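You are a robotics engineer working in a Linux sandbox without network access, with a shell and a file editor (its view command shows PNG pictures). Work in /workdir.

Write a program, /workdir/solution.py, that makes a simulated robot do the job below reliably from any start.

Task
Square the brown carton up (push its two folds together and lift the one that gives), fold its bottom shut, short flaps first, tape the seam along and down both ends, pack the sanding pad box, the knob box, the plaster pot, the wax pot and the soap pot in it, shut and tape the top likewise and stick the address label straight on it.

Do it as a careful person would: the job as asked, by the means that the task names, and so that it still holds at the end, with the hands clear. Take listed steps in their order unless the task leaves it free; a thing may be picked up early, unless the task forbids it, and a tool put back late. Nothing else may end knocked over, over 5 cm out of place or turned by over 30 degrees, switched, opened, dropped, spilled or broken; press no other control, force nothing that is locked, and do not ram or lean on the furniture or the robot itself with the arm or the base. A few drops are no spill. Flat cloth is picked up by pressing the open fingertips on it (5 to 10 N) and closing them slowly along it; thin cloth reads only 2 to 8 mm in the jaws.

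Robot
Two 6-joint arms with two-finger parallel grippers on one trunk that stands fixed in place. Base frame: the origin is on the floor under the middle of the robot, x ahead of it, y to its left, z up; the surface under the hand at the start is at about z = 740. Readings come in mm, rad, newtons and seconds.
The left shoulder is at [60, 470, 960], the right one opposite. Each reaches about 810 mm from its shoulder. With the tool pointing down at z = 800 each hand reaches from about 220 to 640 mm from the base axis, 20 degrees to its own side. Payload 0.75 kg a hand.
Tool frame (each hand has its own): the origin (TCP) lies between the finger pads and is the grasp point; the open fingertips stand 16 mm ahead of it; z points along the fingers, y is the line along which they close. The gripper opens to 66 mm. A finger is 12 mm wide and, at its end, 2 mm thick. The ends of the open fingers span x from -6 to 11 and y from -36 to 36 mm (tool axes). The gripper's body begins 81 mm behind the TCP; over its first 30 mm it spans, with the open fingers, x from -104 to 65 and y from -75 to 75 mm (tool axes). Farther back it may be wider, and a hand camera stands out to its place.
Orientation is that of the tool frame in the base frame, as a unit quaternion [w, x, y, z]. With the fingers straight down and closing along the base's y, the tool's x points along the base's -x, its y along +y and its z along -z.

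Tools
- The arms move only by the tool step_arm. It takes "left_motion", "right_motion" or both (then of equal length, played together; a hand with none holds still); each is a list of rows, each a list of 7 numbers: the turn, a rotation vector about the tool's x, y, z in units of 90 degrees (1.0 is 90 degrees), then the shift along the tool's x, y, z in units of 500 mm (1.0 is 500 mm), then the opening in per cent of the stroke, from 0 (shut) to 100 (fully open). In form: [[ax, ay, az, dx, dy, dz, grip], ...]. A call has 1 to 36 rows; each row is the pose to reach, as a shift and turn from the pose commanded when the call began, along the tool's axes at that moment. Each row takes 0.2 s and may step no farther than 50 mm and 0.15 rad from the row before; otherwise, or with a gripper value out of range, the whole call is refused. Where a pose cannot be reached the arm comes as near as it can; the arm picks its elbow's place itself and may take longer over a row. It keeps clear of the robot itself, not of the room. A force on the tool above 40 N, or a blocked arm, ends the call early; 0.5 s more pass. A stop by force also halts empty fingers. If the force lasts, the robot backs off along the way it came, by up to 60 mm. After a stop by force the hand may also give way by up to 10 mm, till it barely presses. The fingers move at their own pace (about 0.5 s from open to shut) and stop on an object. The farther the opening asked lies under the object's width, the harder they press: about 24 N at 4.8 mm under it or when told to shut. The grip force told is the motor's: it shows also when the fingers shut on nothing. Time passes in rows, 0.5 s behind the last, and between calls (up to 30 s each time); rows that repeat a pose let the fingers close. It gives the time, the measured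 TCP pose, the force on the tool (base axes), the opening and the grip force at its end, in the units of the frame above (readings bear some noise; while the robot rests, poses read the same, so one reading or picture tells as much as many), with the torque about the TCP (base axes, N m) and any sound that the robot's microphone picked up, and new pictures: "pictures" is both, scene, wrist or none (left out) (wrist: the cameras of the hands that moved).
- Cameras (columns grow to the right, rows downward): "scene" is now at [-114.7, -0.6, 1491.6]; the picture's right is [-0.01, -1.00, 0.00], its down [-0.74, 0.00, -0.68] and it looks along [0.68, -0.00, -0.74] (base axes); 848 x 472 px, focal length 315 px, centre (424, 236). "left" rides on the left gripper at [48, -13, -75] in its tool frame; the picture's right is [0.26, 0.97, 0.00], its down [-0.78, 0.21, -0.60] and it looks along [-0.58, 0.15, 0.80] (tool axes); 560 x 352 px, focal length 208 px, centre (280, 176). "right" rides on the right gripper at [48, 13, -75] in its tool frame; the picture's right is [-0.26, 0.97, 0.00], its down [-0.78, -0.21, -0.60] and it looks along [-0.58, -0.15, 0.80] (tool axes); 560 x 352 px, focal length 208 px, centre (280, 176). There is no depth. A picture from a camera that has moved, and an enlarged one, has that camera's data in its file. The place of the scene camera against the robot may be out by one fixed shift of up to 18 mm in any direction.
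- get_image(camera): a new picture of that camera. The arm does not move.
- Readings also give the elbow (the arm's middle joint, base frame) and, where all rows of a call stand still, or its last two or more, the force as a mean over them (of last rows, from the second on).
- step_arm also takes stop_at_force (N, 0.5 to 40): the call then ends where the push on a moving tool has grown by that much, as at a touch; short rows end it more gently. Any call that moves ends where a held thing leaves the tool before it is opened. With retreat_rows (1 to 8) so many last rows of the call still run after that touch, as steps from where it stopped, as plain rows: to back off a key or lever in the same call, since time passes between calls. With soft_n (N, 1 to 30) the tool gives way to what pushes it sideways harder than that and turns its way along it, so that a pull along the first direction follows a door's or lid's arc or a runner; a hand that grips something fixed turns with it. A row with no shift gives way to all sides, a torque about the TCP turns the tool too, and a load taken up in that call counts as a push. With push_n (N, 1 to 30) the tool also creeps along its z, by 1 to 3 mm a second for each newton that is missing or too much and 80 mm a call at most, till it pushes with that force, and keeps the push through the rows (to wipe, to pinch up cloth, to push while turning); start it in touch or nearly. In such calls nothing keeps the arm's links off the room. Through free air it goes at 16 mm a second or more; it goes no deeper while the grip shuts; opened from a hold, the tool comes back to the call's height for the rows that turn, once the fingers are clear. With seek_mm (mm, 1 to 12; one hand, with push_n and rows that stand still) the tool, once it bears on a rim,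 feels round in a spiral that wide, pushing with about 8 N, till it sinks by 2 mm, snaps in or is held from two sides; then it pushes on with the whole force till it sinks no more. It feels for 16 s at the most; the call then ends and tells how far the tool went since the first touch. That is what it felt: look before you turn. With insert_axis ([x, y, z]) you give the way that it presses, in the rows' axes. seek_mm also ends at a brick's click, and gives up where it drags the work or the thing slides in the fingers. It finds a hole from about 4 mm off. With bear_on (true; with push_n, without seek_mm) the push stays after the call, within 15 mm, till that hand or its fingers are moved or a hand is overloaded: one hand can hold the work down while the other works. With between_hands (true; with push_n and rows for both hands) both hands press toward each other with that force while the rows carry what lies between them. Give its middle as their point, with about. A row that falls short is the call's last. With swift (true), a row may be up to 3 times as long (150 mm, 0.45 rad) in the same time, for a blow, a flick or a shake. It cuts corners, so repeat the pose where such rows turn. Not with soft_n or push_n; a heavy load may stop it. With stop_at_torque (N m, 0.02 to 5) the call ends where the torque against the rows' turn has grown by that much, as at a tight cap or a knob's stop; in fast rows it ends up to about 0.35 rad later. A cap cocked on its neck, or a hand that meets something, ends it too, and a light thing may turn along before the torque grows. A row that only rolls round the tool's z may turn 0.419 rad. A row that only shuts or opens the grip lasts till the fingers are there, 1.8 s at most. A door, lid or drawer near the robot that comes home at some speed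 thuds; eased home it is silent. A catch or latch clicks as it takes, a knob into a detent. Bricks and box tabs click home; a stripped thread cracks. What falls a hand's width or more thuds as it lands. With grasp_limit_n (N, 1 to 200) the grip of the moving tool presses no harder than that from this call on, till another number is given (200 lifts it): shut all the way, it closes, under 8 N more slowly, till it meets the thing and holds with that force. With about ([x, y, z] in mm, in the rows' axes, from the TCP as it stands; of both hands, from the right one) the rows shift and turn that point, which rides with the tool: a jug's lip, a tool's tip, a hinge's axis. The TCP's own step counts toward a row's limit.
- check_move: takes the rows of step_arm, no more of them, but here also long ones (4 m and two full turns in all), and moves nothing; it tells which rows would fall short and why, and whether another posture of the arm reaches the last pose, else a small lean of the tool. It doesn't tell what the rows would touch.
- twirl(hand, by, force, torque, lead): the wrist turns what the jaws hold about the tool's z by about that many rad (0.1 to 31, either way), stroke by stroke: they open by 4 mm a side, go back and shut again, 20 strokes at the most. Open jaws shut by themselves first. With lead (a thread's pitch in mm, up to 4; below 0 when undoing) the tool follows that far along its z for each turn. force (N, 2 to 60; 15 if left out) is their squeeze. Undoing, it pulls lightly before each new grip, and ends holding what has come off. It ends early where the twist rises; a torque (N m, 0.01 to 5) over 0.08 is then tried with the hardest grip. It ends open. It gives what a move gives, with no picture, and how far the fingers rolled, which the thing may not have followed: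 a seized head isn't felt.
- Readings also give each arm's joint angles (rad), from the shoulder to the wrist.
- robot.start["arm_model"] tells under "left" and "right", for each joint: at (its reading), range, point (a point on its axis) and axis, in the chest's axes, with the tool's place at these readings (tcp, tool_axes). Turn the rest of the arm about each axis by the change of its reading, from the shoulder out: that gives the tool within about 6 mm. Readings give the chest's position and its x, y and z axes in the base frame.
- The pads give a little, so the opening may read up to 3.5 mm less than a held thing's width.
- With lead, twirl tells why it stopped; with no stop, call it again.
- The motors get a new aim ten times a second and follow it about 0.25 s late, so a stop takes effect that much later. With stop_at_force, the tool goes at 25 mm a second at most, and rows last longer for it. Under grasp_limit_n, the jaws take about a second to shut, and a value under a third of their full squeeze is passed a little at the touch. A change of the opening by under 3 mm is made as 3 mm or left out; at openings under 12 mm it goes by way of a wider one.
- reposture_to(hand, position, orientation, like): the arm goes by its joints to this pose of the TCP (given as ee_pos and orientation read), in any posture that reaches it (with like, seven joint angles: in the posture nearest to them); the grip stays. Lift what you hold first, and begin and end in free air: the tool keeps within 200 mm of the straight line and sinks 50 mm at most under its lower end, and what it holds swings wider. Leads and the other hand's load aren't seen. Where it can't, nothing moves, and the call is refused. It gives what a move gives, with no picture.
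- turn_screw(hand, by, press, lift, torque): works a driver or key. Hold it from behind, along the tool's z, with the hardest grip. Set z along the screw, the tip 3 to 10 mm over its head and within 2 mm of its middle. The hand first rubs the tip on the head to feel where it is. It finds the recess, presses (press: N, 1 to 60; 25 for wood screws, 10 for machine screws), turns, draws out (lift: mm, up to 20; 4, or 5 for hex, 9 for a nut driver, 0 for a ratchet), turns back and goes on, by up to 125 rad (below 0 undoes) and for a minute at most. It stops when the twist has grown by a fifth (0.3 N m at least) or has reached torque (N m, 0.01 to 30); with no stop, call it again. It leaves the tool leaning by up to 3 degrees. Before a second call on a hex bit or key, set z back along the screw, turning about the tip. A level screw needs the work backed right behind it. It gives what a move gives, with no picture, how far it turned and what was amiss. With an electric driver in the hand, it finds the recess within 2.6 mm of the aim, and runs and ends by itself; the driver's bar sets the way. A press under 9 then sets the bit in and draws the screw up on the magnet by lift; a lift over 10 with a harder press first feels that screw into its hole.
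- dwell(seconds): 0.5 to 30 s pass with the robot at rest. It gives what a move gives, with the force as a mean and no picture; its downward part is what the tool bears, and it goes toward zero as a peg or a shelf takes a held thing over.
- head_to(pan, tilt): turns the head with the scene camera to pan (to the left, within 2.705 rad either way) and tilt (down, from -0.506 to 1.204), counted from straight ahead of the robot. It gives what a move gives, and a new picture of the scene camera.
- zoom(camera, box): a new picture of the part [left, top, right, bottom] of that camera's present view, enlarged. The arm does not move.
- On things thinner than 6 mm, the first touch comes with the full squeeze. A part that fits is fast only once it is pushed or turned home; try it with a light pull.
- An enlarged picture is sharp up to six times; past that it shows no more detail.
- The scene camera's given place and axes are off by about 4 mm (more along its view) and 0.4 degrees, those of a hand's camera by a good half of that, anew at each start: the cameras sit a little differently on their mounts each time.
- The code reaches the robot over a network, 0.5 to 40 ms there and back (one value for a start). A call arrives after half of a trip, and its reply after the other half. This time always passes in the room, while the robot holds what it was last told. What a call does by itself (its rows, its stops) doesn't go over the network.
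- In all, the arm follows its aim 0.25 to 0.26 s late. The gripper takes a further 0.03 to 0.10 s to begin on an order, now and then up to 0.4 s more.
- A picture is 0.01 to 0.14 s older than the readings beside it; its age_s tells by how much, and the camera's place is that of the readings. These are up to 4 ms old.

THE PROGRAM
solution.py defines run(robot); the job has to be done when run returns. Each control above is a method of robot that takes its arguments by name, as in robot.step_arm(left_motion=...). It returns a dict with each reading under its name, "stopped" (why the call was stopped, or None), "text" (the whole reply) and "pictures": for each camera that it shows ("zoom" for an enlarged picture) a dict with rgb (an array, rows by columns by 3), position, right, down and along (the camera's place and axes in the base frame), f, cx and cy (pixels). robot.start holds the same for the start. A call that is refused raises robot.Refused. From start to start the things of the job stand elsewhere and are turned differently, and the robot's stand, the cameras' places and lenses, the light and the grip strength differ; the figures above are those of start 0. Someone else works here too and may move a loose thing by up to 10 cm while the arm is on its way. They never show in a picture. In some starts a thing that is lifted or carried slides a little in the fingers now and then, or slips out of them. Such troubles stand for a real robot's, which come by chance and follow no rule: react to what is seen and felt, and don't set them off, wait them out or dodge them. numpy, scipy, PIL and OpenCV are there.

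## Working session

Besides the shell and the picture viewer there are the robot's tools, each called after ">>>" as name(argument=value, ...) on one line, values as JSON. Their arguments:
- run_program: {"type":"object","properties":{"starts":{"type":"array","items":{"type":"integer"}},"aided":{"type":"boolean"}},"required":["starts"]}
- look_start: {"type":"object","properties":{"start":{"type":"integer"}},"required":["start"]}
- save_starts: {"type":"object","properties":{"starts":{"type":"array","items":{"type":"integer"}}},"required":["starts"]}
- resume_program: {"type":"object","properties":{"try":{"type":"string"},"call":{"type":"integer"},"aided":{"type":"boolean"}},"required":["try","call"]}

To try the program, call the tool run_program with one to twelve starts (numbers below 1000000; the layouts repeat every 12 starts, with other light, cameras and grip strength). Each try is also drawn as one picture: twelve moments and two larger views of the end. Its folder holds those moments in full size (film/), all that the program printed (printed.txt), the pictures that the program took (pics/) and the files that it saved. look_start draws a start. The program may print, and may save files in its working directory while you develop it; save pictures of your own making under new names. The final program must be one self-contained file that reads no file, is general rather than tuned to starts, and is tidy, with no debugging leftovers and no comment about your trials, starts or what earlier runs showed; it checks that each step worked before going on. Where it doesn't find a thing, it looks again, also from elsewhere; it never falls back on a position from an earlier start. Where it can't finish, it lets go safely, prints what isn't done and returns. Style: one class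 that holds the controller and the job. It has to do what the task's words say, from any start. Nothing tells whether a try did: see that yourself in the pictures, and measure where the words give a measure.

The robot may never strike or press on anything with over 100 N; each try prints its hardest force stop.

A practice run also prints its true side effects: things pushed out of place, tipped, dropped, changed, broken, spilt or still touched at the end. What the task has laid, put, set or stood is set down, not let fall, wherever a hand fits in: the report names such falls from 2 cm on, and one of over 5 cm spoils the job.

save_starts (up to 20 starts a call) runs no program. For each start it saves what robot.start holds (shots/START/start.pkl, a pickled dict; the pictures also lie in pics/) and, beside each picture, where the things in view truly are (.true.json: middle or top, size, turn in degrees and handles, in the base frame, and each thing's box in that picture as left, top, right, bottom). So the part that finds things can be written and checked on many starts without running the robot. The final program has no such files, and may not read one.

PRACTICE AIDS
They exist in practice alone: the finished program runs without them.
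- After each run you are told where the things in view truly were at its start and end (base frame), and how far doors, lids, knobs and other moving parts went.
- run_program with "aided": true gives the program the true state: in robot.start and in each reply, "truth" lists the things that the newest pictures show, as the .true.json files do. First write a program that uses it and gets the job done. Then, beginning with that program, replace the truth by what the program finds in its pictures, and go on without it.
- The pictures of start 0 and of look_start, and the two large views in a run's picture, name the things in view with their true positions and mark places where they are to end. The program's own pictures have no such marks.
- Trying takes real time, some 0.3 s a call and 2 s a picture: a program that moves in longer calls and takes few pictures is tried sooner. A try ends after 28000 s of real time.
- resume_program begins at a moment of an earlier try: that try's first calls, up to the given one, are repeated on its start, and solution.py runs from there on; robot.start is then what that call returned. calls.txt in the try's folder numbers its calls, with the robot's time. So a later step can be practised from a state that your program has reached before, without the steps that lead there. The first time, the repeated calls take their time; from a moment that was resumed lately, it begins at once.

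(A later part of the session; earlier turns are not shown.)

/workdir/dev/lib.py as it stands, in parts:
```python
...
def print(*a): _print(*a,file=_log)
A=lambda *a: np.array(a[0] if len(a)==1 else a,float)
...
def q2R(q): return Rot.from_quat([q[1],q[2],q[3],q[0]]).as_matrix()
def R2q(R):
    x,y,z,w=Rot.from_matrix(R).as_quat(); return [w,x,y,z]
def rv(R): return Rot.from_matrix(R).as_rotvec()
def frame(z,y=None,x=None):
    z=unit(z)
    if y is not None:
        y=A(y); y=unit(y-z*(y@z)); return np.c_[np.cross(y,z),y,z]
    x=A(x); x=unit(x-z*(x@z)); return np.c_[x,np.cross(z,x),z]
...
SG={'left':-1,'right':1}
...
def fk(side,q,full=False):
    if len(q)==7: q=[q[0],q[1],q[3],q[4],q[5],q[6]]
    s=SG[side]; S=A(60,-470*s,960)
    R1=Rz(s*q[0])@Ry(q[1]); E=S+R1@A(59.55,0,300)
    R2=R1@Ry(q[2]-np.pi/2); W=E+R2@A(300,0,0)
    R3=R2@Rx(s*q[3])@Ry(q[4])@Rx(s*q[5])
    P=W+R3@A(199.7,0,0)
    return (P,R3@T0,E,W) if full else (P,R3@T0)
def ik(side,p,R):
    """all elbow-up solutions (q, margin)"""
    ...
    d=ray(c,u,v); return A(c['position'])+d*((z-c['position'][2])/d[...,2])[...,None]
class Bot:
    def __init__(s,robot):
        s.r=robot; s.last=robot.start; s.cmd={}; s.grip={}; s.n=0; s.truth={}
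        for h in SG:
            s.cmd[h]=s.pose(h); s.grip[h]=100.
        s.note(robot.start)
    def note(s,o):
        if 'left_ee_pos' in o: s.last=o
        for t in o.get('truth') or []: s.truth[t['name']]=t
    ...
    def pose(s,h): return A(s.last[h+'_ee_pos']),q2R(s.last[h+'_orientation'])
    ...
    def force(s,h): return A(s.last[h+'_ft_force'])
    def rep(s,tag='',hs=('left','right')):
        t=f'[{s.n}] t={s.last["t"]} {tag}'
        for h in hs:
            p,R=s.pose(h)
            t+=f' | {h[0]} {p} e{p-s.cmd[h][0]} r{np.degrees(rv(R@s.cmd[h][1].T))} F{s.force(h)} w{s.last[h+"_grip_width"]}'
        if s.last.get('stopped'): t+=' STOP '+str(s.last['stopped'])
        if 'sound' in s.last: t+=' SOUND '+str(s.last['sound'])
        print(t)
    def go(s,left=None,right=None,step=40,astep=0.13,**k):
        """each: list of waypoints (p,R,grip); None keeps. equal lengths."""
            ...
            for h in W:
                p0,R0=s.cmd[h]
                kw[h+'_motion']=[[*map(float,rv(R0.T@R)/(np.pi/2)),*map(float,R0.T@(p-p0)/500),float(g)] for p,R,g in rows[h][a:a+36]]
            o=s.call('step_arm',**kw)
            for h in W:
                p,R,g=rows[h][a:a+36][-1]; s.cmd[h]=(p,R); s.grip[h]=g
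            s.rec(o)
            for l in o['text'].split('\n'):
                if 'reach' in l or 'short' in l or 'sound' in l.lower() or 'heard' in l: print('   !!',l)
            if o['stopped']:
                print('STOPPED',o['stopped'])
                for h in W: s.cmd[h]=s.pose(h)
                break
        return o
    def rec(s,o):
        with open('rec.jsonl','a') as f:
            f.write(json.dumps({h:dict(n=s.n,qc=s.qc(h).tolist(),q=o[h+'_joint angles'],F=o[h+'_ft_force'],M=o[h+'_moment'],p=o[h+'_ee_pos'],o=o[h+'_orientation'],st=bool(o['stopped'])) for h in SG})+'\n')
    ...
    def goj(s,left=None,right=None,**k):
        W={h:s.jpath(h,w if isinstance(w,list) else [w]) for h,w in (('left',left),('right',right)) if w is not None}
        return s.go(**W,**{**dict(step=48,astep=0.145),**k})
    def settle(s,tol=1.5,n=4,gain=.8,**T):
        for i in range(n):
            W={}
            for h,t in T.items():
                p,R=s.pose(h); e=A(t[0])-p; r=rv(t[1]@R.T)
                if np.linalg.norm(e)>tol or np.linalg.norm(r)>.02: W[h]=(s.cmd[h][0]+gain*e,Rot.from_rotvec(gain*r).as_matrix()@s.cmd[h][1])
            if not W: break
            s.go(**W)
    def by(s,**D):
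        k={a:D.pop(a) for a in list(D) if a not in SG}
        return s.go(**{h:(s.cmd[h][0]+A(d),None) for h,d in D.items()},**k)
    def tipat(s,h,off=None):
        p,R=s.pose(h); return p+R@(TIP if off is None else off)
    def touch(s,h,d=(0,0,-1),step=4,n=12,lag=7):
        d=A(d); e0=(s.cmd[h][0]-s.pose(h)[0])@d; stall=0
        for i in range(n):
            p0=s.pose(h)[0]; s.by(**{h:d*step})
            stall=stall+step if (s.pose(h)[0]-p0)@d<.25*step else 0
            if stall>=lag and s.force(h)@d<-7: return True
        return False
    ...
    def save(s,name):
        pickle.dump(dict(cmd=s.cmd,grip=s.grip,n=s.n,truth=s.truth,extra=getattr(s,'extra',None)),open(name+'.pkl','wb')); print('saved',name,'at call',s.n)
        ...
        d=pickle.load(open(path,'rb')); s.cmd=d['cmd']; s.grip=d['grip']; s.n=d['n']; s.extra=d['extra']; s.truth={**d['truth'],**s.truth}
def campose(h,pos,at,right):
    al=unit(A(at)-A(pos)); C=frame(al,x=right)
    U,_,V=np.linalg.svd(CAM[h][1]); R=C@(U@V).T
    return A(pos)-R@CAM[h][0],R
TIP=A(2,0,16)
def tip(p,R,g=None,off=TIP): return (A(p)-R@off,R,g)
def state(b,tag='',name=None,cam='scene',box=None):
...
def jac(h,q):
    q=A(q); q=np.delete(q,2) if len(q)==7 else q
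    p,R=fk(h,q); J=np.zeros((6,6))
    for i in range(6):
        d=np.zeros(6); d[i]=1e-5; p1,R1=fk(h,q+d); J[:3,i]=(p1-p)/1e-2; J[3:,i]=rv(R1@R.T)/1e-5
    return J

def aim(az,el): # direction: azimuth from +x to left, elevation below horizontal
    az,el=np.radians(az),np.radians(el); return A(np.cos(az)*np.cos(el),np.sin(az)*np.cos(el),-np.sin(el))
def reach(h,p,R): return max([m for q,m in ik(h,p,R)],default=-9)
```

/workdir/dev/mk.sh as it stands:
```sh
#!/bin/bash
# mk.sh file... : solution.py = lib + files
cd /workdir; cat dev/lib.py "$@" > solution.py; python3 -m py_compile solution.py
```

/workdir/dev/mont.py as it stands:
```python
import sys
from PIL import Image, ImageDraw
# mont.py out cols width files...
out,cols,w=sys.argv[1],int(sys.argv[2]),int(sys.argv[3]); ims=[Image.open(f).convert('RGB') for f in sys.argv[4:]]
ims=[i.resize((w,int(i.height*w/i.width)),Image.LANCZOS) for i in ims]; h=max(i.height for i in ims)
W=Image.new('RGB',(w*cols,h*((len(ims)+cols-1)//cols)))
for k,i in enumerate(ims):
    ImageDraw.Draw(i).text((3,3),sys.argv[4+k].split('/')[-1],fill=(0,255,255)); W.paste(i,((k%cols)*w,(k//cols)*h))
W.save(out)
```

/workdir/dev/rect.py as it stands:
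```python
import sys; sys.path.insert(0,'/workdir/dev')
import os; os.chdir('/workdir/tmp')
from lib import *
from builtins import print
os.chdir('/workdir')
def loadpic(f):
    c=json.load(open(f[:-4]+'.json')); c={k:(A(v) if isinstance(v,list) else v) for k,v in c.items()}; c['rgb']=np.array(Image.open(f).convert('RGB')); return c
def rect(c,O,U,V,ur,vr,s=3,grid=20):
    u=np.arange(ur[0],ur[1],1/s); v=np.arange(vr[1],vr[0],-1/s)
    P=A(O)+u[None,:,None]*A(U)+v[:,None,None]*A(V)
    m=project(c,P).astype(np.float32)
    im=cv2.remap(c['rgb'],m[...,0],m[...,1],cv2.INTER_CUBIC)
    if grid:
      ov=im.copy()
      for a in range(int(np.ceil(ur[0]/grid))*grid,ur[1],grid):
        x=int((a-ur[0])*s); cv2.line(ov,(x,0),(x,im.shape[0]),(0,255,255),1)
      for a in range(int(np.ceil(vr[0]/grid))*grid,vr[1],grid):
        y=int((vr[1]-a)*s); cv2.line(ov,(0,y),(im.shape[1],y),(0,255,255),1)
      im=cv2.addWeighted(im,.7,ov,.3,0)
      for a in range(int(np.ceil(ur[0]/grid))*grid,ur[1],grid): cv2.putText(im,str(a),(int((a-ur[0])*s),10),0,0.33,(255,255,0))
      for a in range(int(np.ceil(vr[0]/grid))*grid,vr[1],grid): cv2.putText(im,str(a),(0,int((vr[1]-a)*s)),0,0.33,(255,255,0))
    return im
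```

```bash
cd /workdir; d=$(ls -d runs/* | tail -1); sed 's/ r\[[^]]*\]//g' $d/log.txt; python3 dev/mont.py tmp/a.png 2 600 $d/v[1357].png
```

```text
[(array([ 1.4,  0.7,  1.8, -1.7,  0.7,  0.9]), 0.49202359602679846), (array([ 1.4,  0.7,  1.8,  1.4, -0.7, -2.3]), 0.49202359602679846)]
   !! left hand out of reach, approached as far as the arm can: row 2 (row 2: the arm would meet the robot's body; short by 22.0 mm and 0.0 rad)
   !! left hand out of reach, approached as far as the arm can: row 1 (row 1: the arm would meet the robot's body; short by 24.0 mm and 0.0 rad)
   !! left hand out of reach, approached as far as the arm can: row 1 (row 1: the arm would meet the robot's body; short by 25.0 mm and 0.0 rad)
   !! left hand out of reach, approached as far as the arm can: row 1 (row 1: the arm would meet the robot's body; short by 25.0 mm and 0.0 rad)
   !! left hand out of reach, approached as far as the arm can: row 1 (row 1: the arm would meet the robot's body; short by 23.0 mm and 0.0 rad)
[7] t=11.5  | l [288.   -0.2 851.2] e[ 24.   -5.3 253. ] F[-0.5  2.7 10.5] w65.9
   !! left hand out of reach, approached as far as the arm can: row 1 (row 1: the arm would meet the robot's body; short by 5.0 mm and 0.0 rad)
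   !! left hand out of reach, approached as far as the arm can: row 1 (row 1: the arm would meet the robot's body; short by 4.0 mm and 0.0 rad)
True
[9] t=12.9  | l [288.   -0.2 851.1] e[ 24.   -5.3 260.9] F[-0.7  2.2 10.9] w65.9
table 813.9599927337583
[14] t=18.8  | l [283.6   0.5 856.6] e[ 24.9  -3.8 253.5] F[ 1.3 -0.4  1.9] w65.9
saved s at call 14
[288.9   0.6 819. ] [-2.2  5.8  2. ]
      carton [435.0, 80.0, 742.0] yaw -90.0 tilt 0 in [390.0, 80.0, 828.0] -90.0 bbf:0 bw:178 fbf:0 lbf:0 lw:2 rbf:0
[299.1  -5.9 820. ] [-1.3  5.8  1.8]
      carton [435.0, 80.0, 742.0] yaw -90.0 tilt 0 in [390.0, 80.0, 828.0] -90.0 bbf:0 bw:178 fbf:0 lbf:0 lw:2 rbf:0
[308.   -9.2 820.1] [-1.9  6.4  2.4]
      carton [435.0, 80.0, 742.0] yaw -90.0 tilt 0 in [390.0, 80.0, 828.0] -90.0 bbf:0 btf:0 bw:178 fbf:0 lbf:0 lw:2
[317.1 -13.7 819.9] [-1.7  6.4  2. ]
      carton [435.0, 80.0, 742.0] yaw -90.0 tilt 0 in [390.0, 80.0, 828.0] -90.0 bbf:0 btf:0 bw:178 fbf:0 lbf:0 lw:2
[326.9 -18.2 819.5] [-2.3  6.9  1.2]
      carton [435.0, 80.0, 742.0] yaw -90.0 tilt 0 in [390.0, 80.0, 828.0] -90.0 bbf:0 btf:0 bw:178 fbf:0 lbf:0 lw:2
[335.6 -22.3 820. ] [-1.   6.6  1.6]
      carton [435.0, 80.0, 742.0] yaw -90.0 tilt 0 in [390.0, 80.0, 828.0] -90.0 bbf:0 bw:178 fbf:0 lbf:0 lw:2 rbf:0
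[344.3 -26.2 820. ] [-2.3  6.9  2. ]
      carton [435.0, 80.0, 742.0] yaw -90.0 tilt 0 in [390.0, 80.0, 828.0] -90.0 bbf:0 bw:178 fbf:0 lbf:0 lw:2 rbf:0
[353.2 -31.3 819.2] [-4.4  6.4  2.9]
      carton [435.0, 80.0, 742.0] yaw -90.0 tilt 0 in [390.0, 80.0, 828.0] -90.0 bbf:0 btf:0 bw:178 fbf:0 lbf:0 rbf:0
```

View /workdir/tmp/a.png

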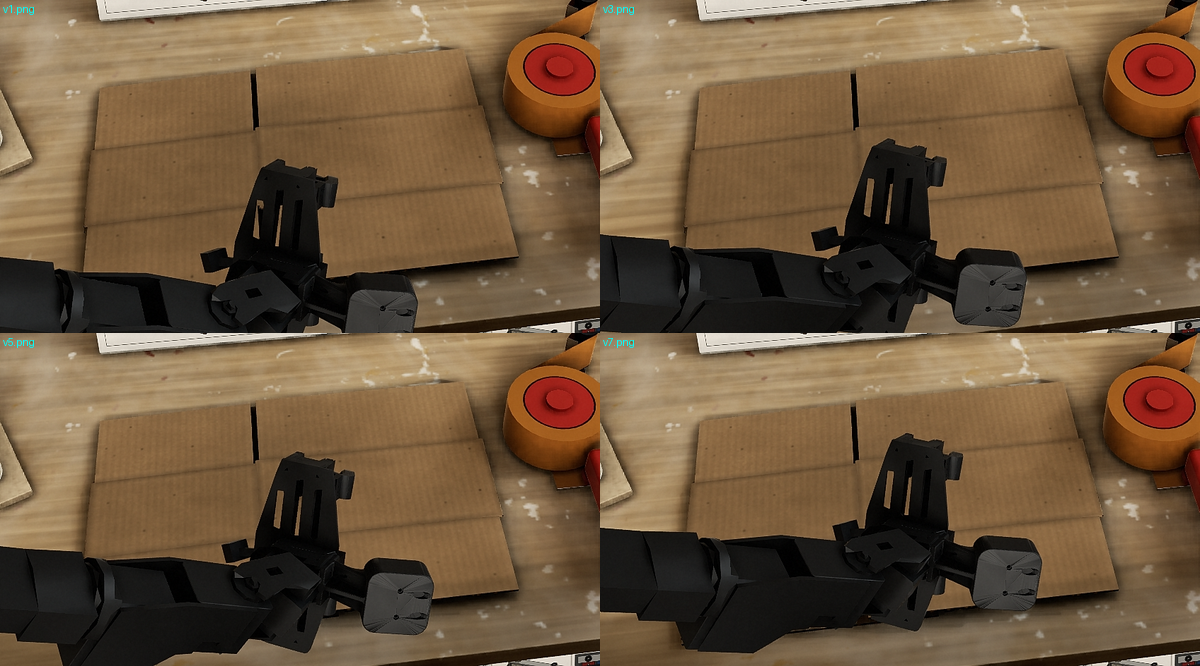

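```bash
cd /workdir
python3 - <<'EOF'
s=open('dev/lib.py').read()
s=s.replace("""                if 'reach' in l or 'short' in l or 'sound' in l.lower() or 'heard' in l: print('   !!',l)""","""                if 'reach' in l or 'short' in l or 'sound' in l.lower() or 'heard' in l: print('   !!',l)
                if 'out of reach' in l: s.cmd[l.split()[0]]=s.pose(l.split()[0])""")
open('dev/lib.py','w').write(s)
EOF
cat > dev/e1.py <<'EOF'
def run(robot):
    b=Bot(robot); h='right'
    RL=frame(aim(-70,55),x=-Z); PL=A(440,10,753)
    R=frame(aim(0,66),x=-X); P=A(285,-140,740)
    print(reach(h,*tip(P,R)[:2]),reach('left',*tip(PL,RL)[:2]))
    b.goj(right=tip(P+Z*130,R,0)); b.goj(left=tip(PL+Z*100,RL,0))
    b.go(left=tip(PL+Z*12,RL),right=tip(P+Z*14,R)); b.settle(left=tip(PL+Z*8,RL),right=tip(P+Z*10,R)); b.rep('')
    print(b.touch(h),b.touch('left')); b.rep(''); z0=b.tipat(h)[2]; print('table',z0,b.tipat('left'))
    P[2]=z0+2; b.settle(right=tip(P,R),tol=1); b.touch(h,X,step=5,n=8,lag=5); b.rep('',[h]); b.save('s')
    P=b.tipat(h); H=A(P[0]+83,P[1],z0+12)
    state(b,'','v00',box=[300,190,500,330])
    for a in (0,10,20,35,50,70,90):
        P=H+75*A(-np.cos(np.radians(a)),0,np.sin(np.radians(a)))+Z*3; b.go(right=tip(P,R),step=8); print(a,b.tipat(h),b.force(h))
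        state(b,'',f'v{a}',box=[300,170,520,330])
    b.by(right=[-50,0,0]); state(b,'','w',box=[300,170,520,330]); b.save('s2')
EOF
dev/mk.sh dev/e1.py
```

```text
(no output)
```

>>> run_program(starts=[6], aided=true)

```text
start 6: the program ran to its end; ended at 29 s after 36 calls; force stops 0; side effects: parcel back is still touched; picture: runs/011_start6/film.png
truly, at the start (base frame, mm): brown carton middle [435.0, 80.0, 742.0], turned -90.0 degrees; sanding pad box middle [567.0, 392.0, 766.0], turned 114.0 degrees; brown carton inside top [390.0, 80.0, 828.0], turned -90.0 degrees; knob box middle [665.0, 388.0, 769.0], turned 114.0 degrees; plaster pot middle [502.0, 317.0, 780.0], turned 114.0 degrees; wax pot middle [630.0, 466.0, 769.0], turned 114.0 degrees; soap pot middle [467.0, 396.0, 783.0], turned 114.0 degrees; address label middle [439.0, -445.0, 815.0], turned -90.0 degrees; brown carton back bottom flap middle [341.0, -90.0, 752.0], turned to 0.0 degrees (shut 90.0, open 0.0); brown carton back wall middle [435.0, -90.0, 752.0], turned to 178.0 degrees (shut 90.0, open 0.0); brown carton front bottom flap middle [341.0, 80.0, 742.0], turned to 0.0 degrees (shut 90.0, open 0.0); brown carton left bottom flap middle [345.0, 115.0, 749.0], turned to 0.0 degrees (shut 90.0, open 0.0); brown carton back top flap middle [529.0, -90.0, 752.0], turned to 0.0 degrees (shut 90.0, open 0.0); brown carton left wall middle [435.0, 115.0, 749.0], turned to 2.0 degrees (shut 90.0, open 0.0); brown carton front top flap middle [529.0, 80.0, 742.0], turned to 0.0 degrees (shut 90.0, open 0.0); brown carton left top flap middle [525.0, 115.0, 749.0], turned to 0.0 degrees (shut 90.0, open 0.0)
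truly, at the end (base frame, mm): brown carton middle [438.0, 76.0, 742.0], turned -90.0 degrees; sanding pad box middle [567.0, 392.0, 766.0], turned 114.0 degrees; brown carton inside top [393.0, 76.0, 828.0], turned -90.0 degrees; knob box middle [665.0, 388.0, 769.0], turned 114.0 degrees; plaster pot middle [502.0, 317.0, 780.0], turned 114.0 degrees; wax pot middle [630.0, 466.0, 769.0], turned 114.0 degrees; soap pot middle [467.0, 396.0, 783.0], turned 114.0 degrees; address label middle [439.0, -445.0, 815.0], turned -90.0 degrees; brown carton back wall middle [438.0, -94.0, 752.0], turned to 178.0 degrees (shut 90.0, open 0.0); brown carton right bottom flap middle [348.0, -129.0, 745.0], turned to -0.0 degrees (shut 90.0, open 0.0); brown carton left wall middle [438.0, 111.0, 749.0], turned to 2.0 degrees (shut 90.0, open 0.0); brown carton back bottom flap middle [344.0, -94.0, 752.0], turned to 0.0 degrees (shut 90.0, open 0.0); brown carton front bottom flap middle [344.0, 76.0, 742.0], turned to 0.0 degrees (shut 90.0, open 0.0); brown carton front top flap middle [532.0, 76.0, 742.0], turned to 0.0 degrees (shut 90.0, open 0.0); brown carton left bottom flap middle [348.0, 111.0, 749.0], turned to 0.0 degrees (shut 90.0, open 0.0); brown carton back top flap middle [532.0, -94.0, 752.0], turned to 0.0 degrees (shut 90.0, open 0.0)
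truly, parts that move: brown carton back bottom flap turns from 90 (shut) to 0 (open) degrees: 0 at the start, 0 to 0 on the way, 0 at the end; brown carton back wall turns from 90 (shut) to 0 (open) degrees: 178 at the start, 178 to 178 on the way, 178 at the end; brown carton front bottom flap turns from 90 (shut) to 0 (open) degrees: 0 at the start, 0 to 0 on the way, 0 at the end; brown carton left bottom flap turns from 90 (shut) to 0 (open) degrees: 0 at the start, 0 to 0 on the way, 0 at the end; brown carton back top flap turns from 90 (shut) to 0 (open) degrees: 0 at the start, 0 to 0 on the way, 0 at the end; brown carton left wall turns from 90 (shut) to 0 (open) degrees: 2 at the start, 2 to 2 on the way, 2 at the end; brown carton front top flap turns from 90 (shut) to 0 (open) degrees: 0 at the start, 0 to 0 on the way, 0 at the end; brown carton left top flap turns from 90 (shut) to 0 (open) degrees: 0 at the start, 0 to 0 on the way, 0 at the end
```

```bash
cd /workdir; d=$(ls -d runs/* | tail -1); sed 's/ r\[[^]]*\]//g' $d/log.txt; python3 dev/mont.py tmp/a.png 2 600 $d/v{00,35,90}.png $d/w.png
```

```text
0.7090265988468409 0.42411174246746564
[5] t=8.2  | l [438.3  16.4 775.5] e[7.  3.  2.1] F[ 1.3 -1.1  0.7] w0.0 | r [ 281.  -139.3  765.4] e[5.  4.2 6.8] F[-0.5  1.2  1.6] w0.0
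True True
[13] t=14.0  | l [439.8  14.  771. ] e[ 8.5  0.6 13.6] F[-5.9  6.  13.4] w0.0 | r [ 280.4 -140.5  758.9] e[ 4.4  3.  16.3] F[ -9.  -11.4  27.7] w0.0
table 743.5292681610207 [442.6   6.7 756.9]
[19] t=18.3  | r [ 281.1 -140.7  758.8] e[-4.3  0.8  9.6] F[-13.3 -14.5  25.1] w0.0
saved s at call 19
      carton [437.0, 77.0, 742.0] yaw -90.0 tilt 0 in [393.0, 77.0, 828.0] -90.0 bbf:0 btf:0 bw:178 fbf:0 ftf:0 lbf:0 lw:2 rbf:0
0 [ 292.8 -139.2  755.9] [ 1.4  3.1 -4.2]
      carton [437.0, 77.0, 742.0] yaw -90.0 tilt 0 in [393.0, 77.0, 828.0] -90.0 bbf:0 btf:0 bw:178 fbf:0 ftf:0 lbf:0 lw:2 rbf:0
10 [ 293.2 -141.1  767. ] [ 0.6  1.5 -3.6]
      carton [438.0, 77.0, 742.0] yaw -90.0 tilt 0 in [393.0, 77.0, 828.0] -90.0 bbf:0 btf:0 bw:178 fbf:0 ftf:0 lbf:0 lw:2 rbf:0
20 [ 295.8 -143.   778.6] [-0.2 -0.4 -4. ]
      carton [438.0, 77.0, 742.0] yaw -90.0 tilt 0 in [393.0, 77.0, 828.0] -90.0 bbf:0 btf:0 bw:178 fbf:0 ftf:0 lbf:0 lw:2 rbf:0
35 [ 303.8 -142.3  796.6] [-2.1 -0.8 -4. ]
      carton [438.0, 76.0, 742.0] yaw -90.0 tilt 0 in [393.0, 76.0, 828.0] -90.0 bbf:0 btf:0 bw:178 fbf:0 ftf:0 lbf:0 lw:2 rbf:0
50 [ 317.3 -142.1  810.1] [ 0.  -0.1 -4. ]
      carton [438.0, 76.0, 742.0] yaw -90.0 tilt 0 in [393.0, 76.0, 828.0] -90.0 bbf:0 btf:0 bw:178 fbf:0 ftf:0 lbf:0 lw:2 rbf:0
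70 [ 339.8 -142.1  822.8] [-0.5 -0.4 -3.9]
      carton [438.0, 76.0, 742.0] yaw -90.0 tilt 0 in [393.0, 76.0, 828.0] -90.0 bbf:0 btf:0 bw:178 fbf:0 ftf:0 lbf:0 lw:2 rbf:0
90 [ 365.9 -138.6  835.7] [-4.2 -4.3  0.9]
      carton [438.0, 76.0, 742.0] yaw -90.0 tilt 0 in [393.0, 76.0, 828.0] -90.0 bbf:0 btf:0 bw:178 fbf:0 ftf:0 lbf:0 lw:2 rbf:0
      carton [438.0, 76.0, 742.0] yaw -90.0 tilt 0 in [393.0, 76.0, 828.0] -90.0 bbf:0 btf:0 bw:178 fbf:0 ftf:0 lbf:0 lw:2 rbf:0
saved s2 at call 36
```

View /workdir/tmp/a.png

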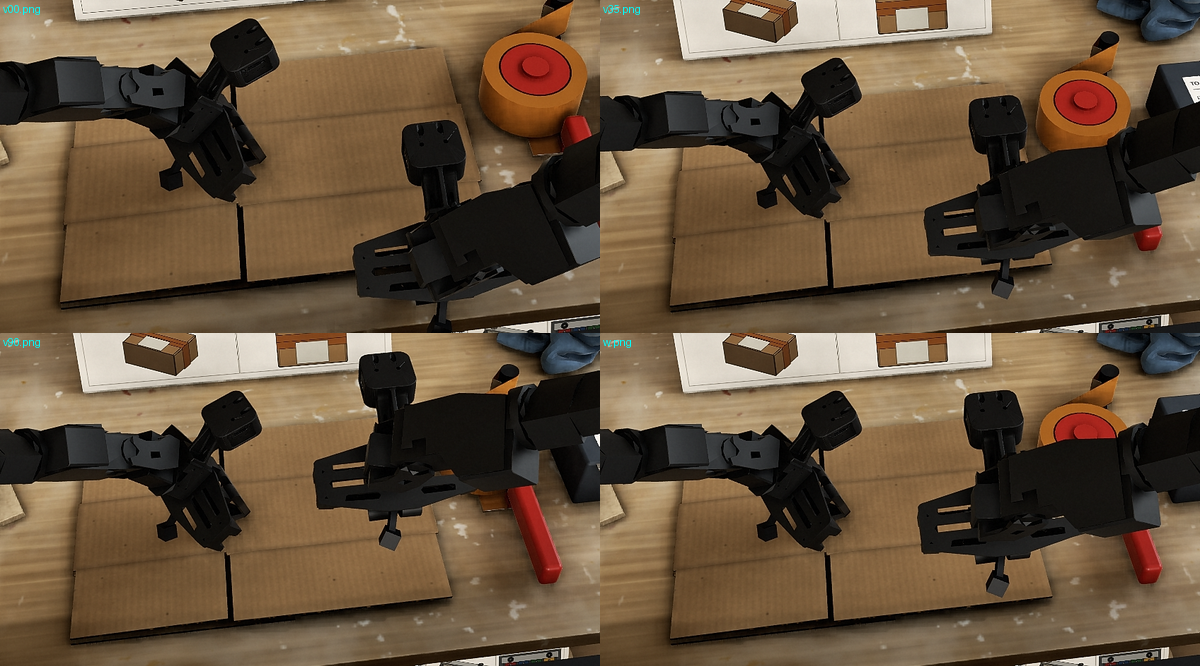

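```bash
cd /workdir; cat > dev/t.py <<EOF
from rect import *
np.set_printoptions(precision=1)
D=[json.loads(l) for l in open('runs/011_start6/rec.jsonl')]
for h in ['right']:
    for d in D[2:20]:
        d=d[h]; e=A(d['qc'])-np.delete(d['q'],2); J=jac(h,d['q'])
        print(d['n'],(e*1e3).round(0),'F',d['F'],'M',d['M'],'tau',J.T@np.r_[d['F'],d['M']])
    print(d['q'])
from scipy.optimize import least_squares
for name,D in (('11',D[2:]),('8',[json.loads(l) for l in open('runs/008_start6/rec.jsonl')][:15])):
  for h in SG:
    E=A([A(d[h]['qc'])-np.delete(d[h]['q'],2) for d in D]); Js=[jac(h,d[h]['q']) for d in D]; F=A([d[h]['F'] for d in D])
    for mode in ('full','pos','pos3'):
        def f(x):
            r=[]
            for e,J,Fm in zip(E,Js,F):
                t=-x[:6]*(e-x[6:]/1e3)
                r.append((np.linalg.solve(J.T,t)[:3] if mode=='full' else np.linalg.lstsq(J[:3].T,t,rcond=None)[0] if mode=='pos' else np.linalg.solve(J[:3,:3].T,t[:3]))-Fm)
            return np.r_[np.concatenate(r),x[6:]*.05]
        s=least_squares(f,np.r_[43,265,227,10,37,10,np.zeros(6)]); print(name,h,mode,s.x,np.std(s.fun).round(2))
EOF
python3 dev/t.py
```

```text
3 [ 3. 18.  6. -7. -7. 10.] F [0.7, 0.5, 2.2] M [-0.07, 0.02, 0.01] tau [-0.1 -0.9 -0.7 -0.2  0.  -0. ]
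4 [ 6. 15.  9.  2. -3. -4.] F [0.9, 0.8, 2.4] M [-0.07, -0.05, -0.02] tau [-0.1 -1.1 -0.9 -0.2  0.  -0. ]
5 [ 8. 12. 12. -1. -4.  0.] F [-0.5, 1.2, 1.6] M [-0.03, 0.0, -0.08] tau [ 0.4 -0.8 -0.7  0.  -0.2  0.1]
6 [ 8. 12.  9. -6. -5. 12.] F [0.2, -1.0, 3.1] M [-0.1, 0.06, 0.0] tau [-0.3 -0.9 -0.1 -0.1  0.3 -0. ]
7 [  6.  18.   8.  -8. -12.  13.] F [-2.8, -4.9, 9.9] M [-0.01, 0.13, 0.07] tau [-0.1 -2.7  0.6  0.   1.  -0.1]
8 [  2.  28.   6.  -9. -21.  14.] F [-7.2, -8.9, 23.2] M [-0.08, 0.3, 0.05] tau [ 0.5 -6.6  0.5  0.1  1.9 -0.1]
9 [  1.  40.   3. -13. -28.  19.] F [-10.5, -13.1, 29.5] M [-0.18, 0.39, 0.14] tau [ 0.7 -7.9  1.7  0.2  2.7 -0.2]
10 [  1.  40.   3. -11. -29.  17.] F [-10.1, -13.0, 29.8] M [-0.14, 0.32, 0.08] tau [ 0.5 -8.1  1.4  0.2  2.7 -0.1]
11 [  1.  40.   3. -10. -29.  15.] F [-8.6, -12.3, 28.7] M [-0.21, 0.33, 0.01] tau [ 0.1 -7.9  1.2  0.1  2.7 -0.1]
12 [ -1.  40.   3. -10. -29.  15.] F [-7.5, -12.2, 27.8] M [-0.27, 0.25, 0.01] tau [-0.2 -7.6  1.2 -0.   2.8 -0.1]
13 [ -1.  40.   3.  -8. -29.  15.] F [-9.0, -11.4, 27.7] M [-0.21, 0.22, -0.03] tau [ 0.4 -7.7  1.   0.1  2.5 -0.1]
14 [ -4.  34.   1.  14. -32.  -8.] F [-6.7, -10.4, 26.0] M [-0.42, 0.1, 0.04] tau [-0.  -7.2  0.7 -0.2  2.6 -0.2]
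15 [ -2.  30.   2.  13. -28.  -7.] F [-4.4, -9.4, 21.3] M [-0.28, 0.01, -0.02] tau [-0.6 -5.9  0.7 -0.2  2.3 -0.1]
16 [  2.  26.   2.   9. -22.  -2.] F [-4.6, -7.8, 19.8] M [-0.22, 0.01, -0.07] tau [-0.3 -5.7  0.3 -0.1  1.9 -0. ]
17 [  5.  23.   2.   2. -17.   2.] F [-3.6, -7.3, 16.7] M [-0.18, 0.07, -0.03] tau [-0.5 -4.7  0.5 -0.1  1.7 -0. ]
18 [ -5.  26.  -6.   1. -17.  -3.] F [-6.6, -9.4, 19.6] M [-0.29, 0.09, -0.13] tau [-0.  -5.1  1.4  0.2  2.2  0. ]
19 [-16.  28. -11.  -8. -22.  -1.] F [-13.3, -14.5, 25.1] M [-0.06, 0.3, 0.12] tau [ 1.3 -5.8  3.4  0.7  2.6 -0.1]
21 [-1. -8.  3.  2.  7. -2.] F [1.4, 3.1, -4.2] M [0.1, -0.02, 0.01] tau [ 0.3  0.9 -0.7 -0.  -0.7  0. ]
[1.15, 0.473, 0.0, 2.059, -0.761, 0.562, 1.791]
11 left full [  51.   200.6    3.3  -26.  -167.9   19.7   -2.7   -1.9   -0.4   12.5  -10.6    8.9] 0.74
11 left pos [ 146.9  250.6   37.2  199.6  275.4 -378.3   17.4   -6.8  -10.2    2.2  -15.7    0. ] 0.7
11 left pos3 [   2.7  190.2   40.6 -140.4  384.   -25.    -0.   -10.   -24.6    0.     0.     0. ] 0.94
11 right full [ 75.5 213.4 134.1  32.2  81.8 -40.9 -10.8  -3.3  -1.9 -15.9  12.5 -17.2] 2.36
11 right pos [   68.8   166.    211.6   269.    195.2 -1396.3    37.5     3.1     3.5   -29.7    10.      0. ] 1.91
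11 right pos3 [  35.5  209.5  160.  -995.5  695.5 -208.4    2.7    0.9    4.6    0.     0.     0. ] 2.42
8 left full [  77.2   64.8   50.  -164.7  -28.2    7.5    4.5   -3.8    2.4   -3.2   -6.1   -3.6] 1.23
8 left pos [ 76.1  72.7 137.1  92.8  57.8 445.4   5.3  -5.6  -2.9   4.1   4.5   0. ] 1.5
8 left pos3 [   49.5    54.5    64.6 -1759.5  1593.4   698.7     3.3   -11.8    -3.7     0.      0.      0. ] 1.61
8 right full [ 37.4  65.9  48.5 246.8 -25.8   4.    3.7   7.5  -3.6   1.4   1.7  -3.3] 1.35
8 right pos [   53.6    69.1   149.2   -54.7    70.2 -2897.7     7.2    11.4   -13.8     9.2    19.6     0. ] 1.56
8 right pos3 [   53.4    50.7    71.9  4253.2 -1120.7 -1114.7     0.2     0.2    -9.6     0.      0.      0. ] 1.65
```

```bash
cd /workdir
python3 - <<'EOF'
s=open('dev/lib.py').read()
a=s.index('class Bot:'); b=s.index('def campose')
new='''DB=A(5,11,8,5,4,5)/1e3; KJ=A(55,280,280,25,100,25)
def near(h,p,R,q):
    c=ik(h,p,R)
    if not c: return None
    c=[x[0]+np.r_[0,0,0,1,0,1]*2*np.pi*np.round((q-x[0])/(2*np.pi)) for x in c]
    return min(c,key=lambda x:np.abs(x-q).sum())
class Bot:
    def __init__(s,robot):
        s.r=robot; s.last=robot.start; s.n=0; s.truth={}; s.cmd={}; s.des={}; s.qd={}; s.dir={}; s.bias={}; s.grip={}; s.F={}; s.extra={}
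        for h in SG: s.sync(h); s.grip[h]=100.; s.bias[h]=np.zeros(6)
        s.note(robot.start)
    def sync(s,h):
        s.cmd[h]=s.des[h]=s.pose(h); s.qd[h]=s.q(h); s.dir[h]=np.zeros(6); s.F[h]=np.zeros(3)
    def note(s,o):
        if 'left_ee_pos' in o: s.last=o
        for t in o.get('truth') or []: s.truth[t['name']]=t
        return o
    def call(s,name,**k):
        o=getattr(s.r,name)(**k); s.n+=1
        return s.note(o)
    def pose(s,h): return A(s.last[h+'_ee_pos']),q2R(s.last[h+'_orientation'])
    def q(s,h): return np.delete(A(s.last[h+'_joint angles']),2)
    def force(s,h): return A(s.last[h+'_ft_force'])
    def rep(s,tag='',hs=('left','right')):
        t=f'[{s.n}] t={s.last["t"]} {tag}'
        for h in hs:
            p,R=s.pose(h)
            t+=f' | {h[0]} tip{s.tipat(h)} e{p-s.des[h][0]} {np.degrees(np.linalg.norm(rv(R@s.des[h][1].T))):.1f}d F{s.force(h).round()} w{s.last[h+"_grip_width"]}'
        print(t.replace('  ',' ').replace('  ',' '))
    def row(s,h,p,R,F):
        q=near(h,p,R,s.qd[h])
        assert q is not None,('unreachable',h,p,R[:,2])
        s.dir[h]=np.clip(s.dir[h]+(q-s.qd[h])/.002,-1,1); s.qd[h]=q
        qc=q+s.bias[h]+DB*s.dir[h]
        if F.any(): qc=qc+jac(h,q)[:3].T@F/KJ
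        return fk(h,qc)
    def go(s,left=None,right=None,step=30,astep=0.11,**k):
        W={h:(w if isinstance(w,list) else [w]) for h,w in (('left',left),('right',right)) if w is not None}
        n=max(len(w) for w in W.values()); rows={h:[] for h in W}
        cur={h:(*s.des[h],s.grip[h],s.F[h]) for h in W}
        for i in range(n):
            nx={}; m=1
            for h,w in W.items():
                w=tuple(w[min(i,len(w)-1)])+(None,None,None)
                nx[h]=[c if x is None else (x if j==2 else A(x)) for j,(c,x) in enumerate(zip(cur[h],w))]
                m=max(m,int(np.ceil(np.linalg.norm(nx[h][0]-cur[h][0])/step-1e-6)),int(np.ceil(np.linalg.norm(rv(cur[h][1].T@nx[h][1]))/astep-1e-6)),int(np.ceil(np.linalg.norm(nx[h][3]-cur[h][3])/8)))
            for h in W:
                d=rv(cur[h][1].T@nx[h][1])
                for j in range(1,m+1):
                    f=j/m; rows[h].append((cur[h][0]+f*(nx[h][0]-cur[h][0]),cur[h][1]@Rot.from_rotvec(d*f).as_matrix(),nx[h][2],cur[h][3]+f*(nx[h][3]-cur[h][3])))
            cur=nx
        N=len(next(iter(rows.values())))
        for a in range(0,N,36):
            kw=dict(k)
            if a+36<N: kw.pop('pictures',None)
            for h in W:
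                p0,R0=s.cmd[h]; M=[]
                for p,R,g,F in rows[h][a:a+36]:
                    pc,Rc=s.cmd[h]=s.row(h,p,R,F); s.des[h]=(p,R); s.grip[h]=g; s.F[h]=F
                    M.append([*map(float,rv(R0.T@Rc)/(np.pi/2)),*map(float,R0.T@(pc-p0)/500),float(g)])
                kw[h+'_motion']=M
            o=s.call('step_arm',**kw); s.rec(o)
            for l in o['text'].split('\\n'):
                if 'reach' in l or 'short' in l or 'sound' in l.lower() or 'heard' in l: print('   !!',l)
                if 'out of reach' in l: s.sync(l.split()[0])
            if o['stopped']:
                print('   STOPPED',o['stopped'][:110])
                for h in W: s.sync(h)
                break
        return o
    def rec(s,o):
        with open('rec.jsonl','a') as f:
            f.write(json.dumps({h:dict(n=s.n,qd=s.qd[h].tolist(),dir=s.dir[h].tolist(),bias=s.bias[h].tolist(),Fd=s.F[h].tolist(),q=s.q(h).tolist(),F=o[h+'_ft_force'],M=o[h+'_moment'],st=bool(o['stopped'])) for h in SG})+'\\n')
    def jpath(s,h,poses):
        q=s.qd[h]; out=[]
        for w in poses:
            p,R=w[0],w[1]; g=w[2] if len(w)>2 else None
            c=[x for x in ik(h,p,R) if x[1]>0]
            assert c,('unreachable',h,p,R[:,2],ik(h,p,R))
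            q1=min(c,key=lambda x:np.abs(x[0]-q).sum())[0]; m=max(1,int(np.ceil(np.abs(q1-q).max()/0.075)))
            for j in range(1,m+1): out.append((*fk(h,q+(q1-q)*j/m),g))
            q=q1
        return out
    def goj(s,left=None,right=None,**k):
        W={h:s.jpath(h,w if isinstance(w,list) else [w]) for h,w in (('left',left),('right',right)) if w is not None}
        return s.go(**W,**{**dict(step=34,astep=0.115),**k})
    def settle(s,*hs,tol=1.5,n=3):
        for i in range(n):
            W={}
            for h in hs:
                p,R=s.pose(h)
                if np.linalg.norm(p-s.des[h][0])<tol and np.linalg.norm(rv(R@s.des[h][1].T))<.02: continue
                d=s.qd[h]-near(h,p,R,s.qd[h]); big=np.abs(d)>A(1.2,1.2,1.5,8,3,8)/1e3
                rev=big&(np.sign(d)*s.dir[h]<.9)
                s.bias[h]=s.bias[h]+np.where(big,np.where(rev,.6,.9)*d,0); s.dir[h]=np.where(rev,np.sign(d)*.8,s.dir[h]); W[h]=s.des[h]
            if not W: break
            s.go(**W)
    def by(s,**D):
        k={a:D.pop(a) for a in list(D) if a not in SG}
        return s.go(**{h:(s.des[h][0]+A(d),None) for h,d in D.items()},**k)
    def press(s,**D): return s.go(**{h:(None,None,None,A(F)) for h,F in D.items()})
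    def tipat(s,h,off=None):
        p,R=s.pose(h); return p+R@(TIP if off is None else off)
    def touch(s,h,d=(0,0,-30),f=5,step=3):
        return bool(s.by(**{h:d},step=step,stop_at_force=f)['stopped'])
    def repo(s,h,p,R,like=None):
        k={} if like is None else dict(like=[float(x) for x in np.insert(like,2,0)])
        o=s.call('reposture_to',hand=h,position=[float(x) for x in p],orientation=[float(x) for x in R2q(R)],**k)
        s.sync(h); s.cmd[h]=s.des[h]=(A(p),R); s.qd[h]=near(h,p,R,s.q(h)); return o
    def pic(s,cam='scene',name=None,box=None):
        o=s.call('zoom',camera=cam,box=[float(b) for b in box]) if box is not None else s.call('get_image',camera=cam)
        c=o['pictures']['zoom' if box is not None else cam]
        if name:
            Image.fromarray(c['rgb']).save(name+'.png'); json.dump({k:(v.tolist() if hasattr(v,'tolist') else v) for k,v in c.items() if k!='rgb'},open(name+'.json','w'))
        return c
    def save(s,name):
        pickle.dump({k:v for k,v in s.__dict__.items() if k not in ('r','last')},open(name+'.pkl','wb')); print('saved',name,'at call',s.n)
    def load(s,path): s.__dict__.update(pickle.load(open('/workdir/runs/'+path+'.pkl','rb')))
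'''
open('dev/lib.py','w').write(s[:a]+new+s[b:])
EOF
cat > dev/e1.py <<'EOF'
def run(robot):
    b=Bot(robot); h='right'
    RL=frame(aim(-70,55),x=-Z); PL=A(440,10,753)
    R=frame(aim(0,66),x=-X); P=A(285,-140,740)
    b.goj(right=tip(P+Z*130,R,0)); b.goj(left=tip(PL+Z*100,RL,0)); b.rep()
    b.go(left=tip(PL+Z*22,RL),right=tip(P+Z*22,R)); b.rep()
    for i in range(3): b.settle('left','right',n=1,tol=.5); b.rep('')
    b.by(left=[0,0,-8],right=[0,0,-8],step=4); b.rep()
    print(b.touch(h)); b.rep('',[h]); z0=b.tipat(h)[2]; print(b.touch('left')); b.rep(''); b.press(left=[0,0,-10]); b.rep()
    P[2]=z0+2; b.go(right=tip(P,R)); b.rep('',[h]); b.settle(h,tol=1); b.rep('',[h]); print(b.touch(h,X*35,f=6)); b.rep('',[h]); b.save('s')
    P=b.tipat(h); H=A(P[0]+83,P[1],z0+12)
    state(b,'','v00',box=[300,190,500,330])
    for a in (0,10,20,35,50,70,90):
        P=H+78*A(-np.cos(np.radians(a)),0,np.sin(np.radians(a)))-Z*5; b.go(right=tip(P,R),step=8); b.rep(a,[h])
        state(b,'',f'v{a}',box=[300,170,520,330])
    b.by(right=[-50,0,0]); state(b,'','w',box=[300,170,520,330]); b.save('s2')
EOF
dev/mk.sh dev/e1.py
```

```text
(no output)
```

>>> run_program(starts=[6], aided=true)

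```text
start 6: the program ran to its end; ended at 29 s after 30 calls; force stops 0; side effects: none; picture: runs/012_start6/film.png
truly, at the start (base frame, mm): brown carton middle [435.0, 80.0, 742.0], turned -90.0 degrees; sanding pad box middle [567.0, 392.0, 766.0], turned 114.0 degrees; brown carton inside top [390.0, 80.0, 828.0], turned -90.0 degrees; knob box middle [665.0, 388.0, 769.0], turned 114.0 degrees; plaster pot middle [502.0, 317.0, 780.0], turned 114.0 degrees; wax pot middle [630.0, 466.0, 769.0], turned 114.0 degrees; soap pot middle [467.0, 396.0, 783.0], turned 114.0 degrees; address label middle [439.0, -445.0, 815.0], turned -90.0 degrees; brown carton back bottom flap middle [341.0, -90.0, 752.0], turned to 0.0 degrees (shut 90.0, open 0.0); brown carton back wall middle [435.0, -90.0, 752.0], turned to 178.0 degrees (shut 90.0, open 0.0); brown carton front bottom flap middle [341.0, 80.0, 742.0], turned to 0.0 degrees (shut 90.0, open 0.0); brown carton left bottom flap middle [345.0, 115.0, 749.0], turned to 0.0 degrees (shut 90.0, open 0.0); brown carton back top flap middle [529.0, -90.0, 752.0], turned to 0.0 degrees (shut 90.0, open 0.0); brown carton left wall middle [435.0, 115.0, 749.0], turned to 2.0 degrees (shut 90.0, open 0.0); brown carton front top flap middle [529.0, 80.0, 742.0], turned to 0.0 degrees (shut 90.0, open 0.0); brown carton left top flap middle [525.0, 115.0, 749.0], turned to 0.0 degrees (shut 90.0, open 0.0)
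truly, at the end (base frame, mm): brown carton middle [436.0, 81.0, 742.0], turned -88.0 degrees; sanding pad box middle [567.0, 392.0, 766.0], turned 114.0 degrees; brown carton inside top [392.0, 80.0, 828.0], turned -88.0 degrees; knob box middle [665.0, 388.0, 769.0], turned 114.0 degrees; plaster pot middle [502.0, 317.0, 780.0], turned 114.0 degrees; wax pot middle [630.0, 466.0, 769.0], turned 114.0 degrees; soap pot middle [467.0, 396.0, 783.0], turned 114.0 degrees; address label middle [439.0, -445.0, 815.0], turned -90.0 degrees; brown carton right bottom flap middle [352.0, -126.0, 745.0], turned to -0.0 degrees (shut 90.0, open 0.0); brown carton left wall middle [436.0, 117.0, 749.0], turned to 2.0 degrees (shut 90.0, open 0.0); brown carton back bottom flap middle [347.0, -91.0, 751.0], turned to 0.1 degrees (shut 90.0, open 0.0); brown carton back wall middle [441.0, -88.0, 752.0], turned to 178.0 degrees (shut 90.0, open 0.0); brown carton front bottom flap middle [343.0, 79.0, 742.0], turned to 0.0 degrees (shut 90.0, open 0.0); brown carton left bottom flap middle [346.0, 114.0, 749.0], turned to 0.0 degrees (shut 90.0, open 0.0); brown carton front top flap middle [530.0, 84.0, 742.0], turned to 0.0 degrees (shut 90.0, open 0.0); brown carton left top flap middle [525.0, 119.0, 749.0], turned to 0.0 degrees (shut 90.0, open 0.0)
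truly, parts that move: brown carton back bottom flap turns from 90 (shut) to 0 (open) degrees: 0 at the start, 0 to 0.3 on the way, 0.1 at the end; brown carton back wall turns from 90 (shut) to 0 (open) degrees: 178 at the start, 178 to 178 on the way, 178 at the end; brown carton front bottom flap turns from 90 (shut) to 0 (open) degrees: 0 at the start, 0 to 0 on the way, 0 at the end; brown carton left bottom flap turns from 90 (shut) to 0 (open) degrees: 0 at the start, 0 to 0 on the way, 0 at the end; brown carton back top flap turns from 90 (shut) to 0 (open) degrees: 0 at the start, 0 to 0 on the way, 0 at the end; brown carton left wall turns from 90 (shut) to 0 (open) degrees: 2 at the start, 2 to 2 on the way, 2 at the end; brown carton front top flap turns from 90 (shut) to 0 (open) degrees: 0 at the start, 0 to 0 on the way, 0 at the end; brown carton left top flap turns from 90 (shut) to 0 (open) degrees: 0 at the start, 0 to 0 on the way, 0 at the end
```

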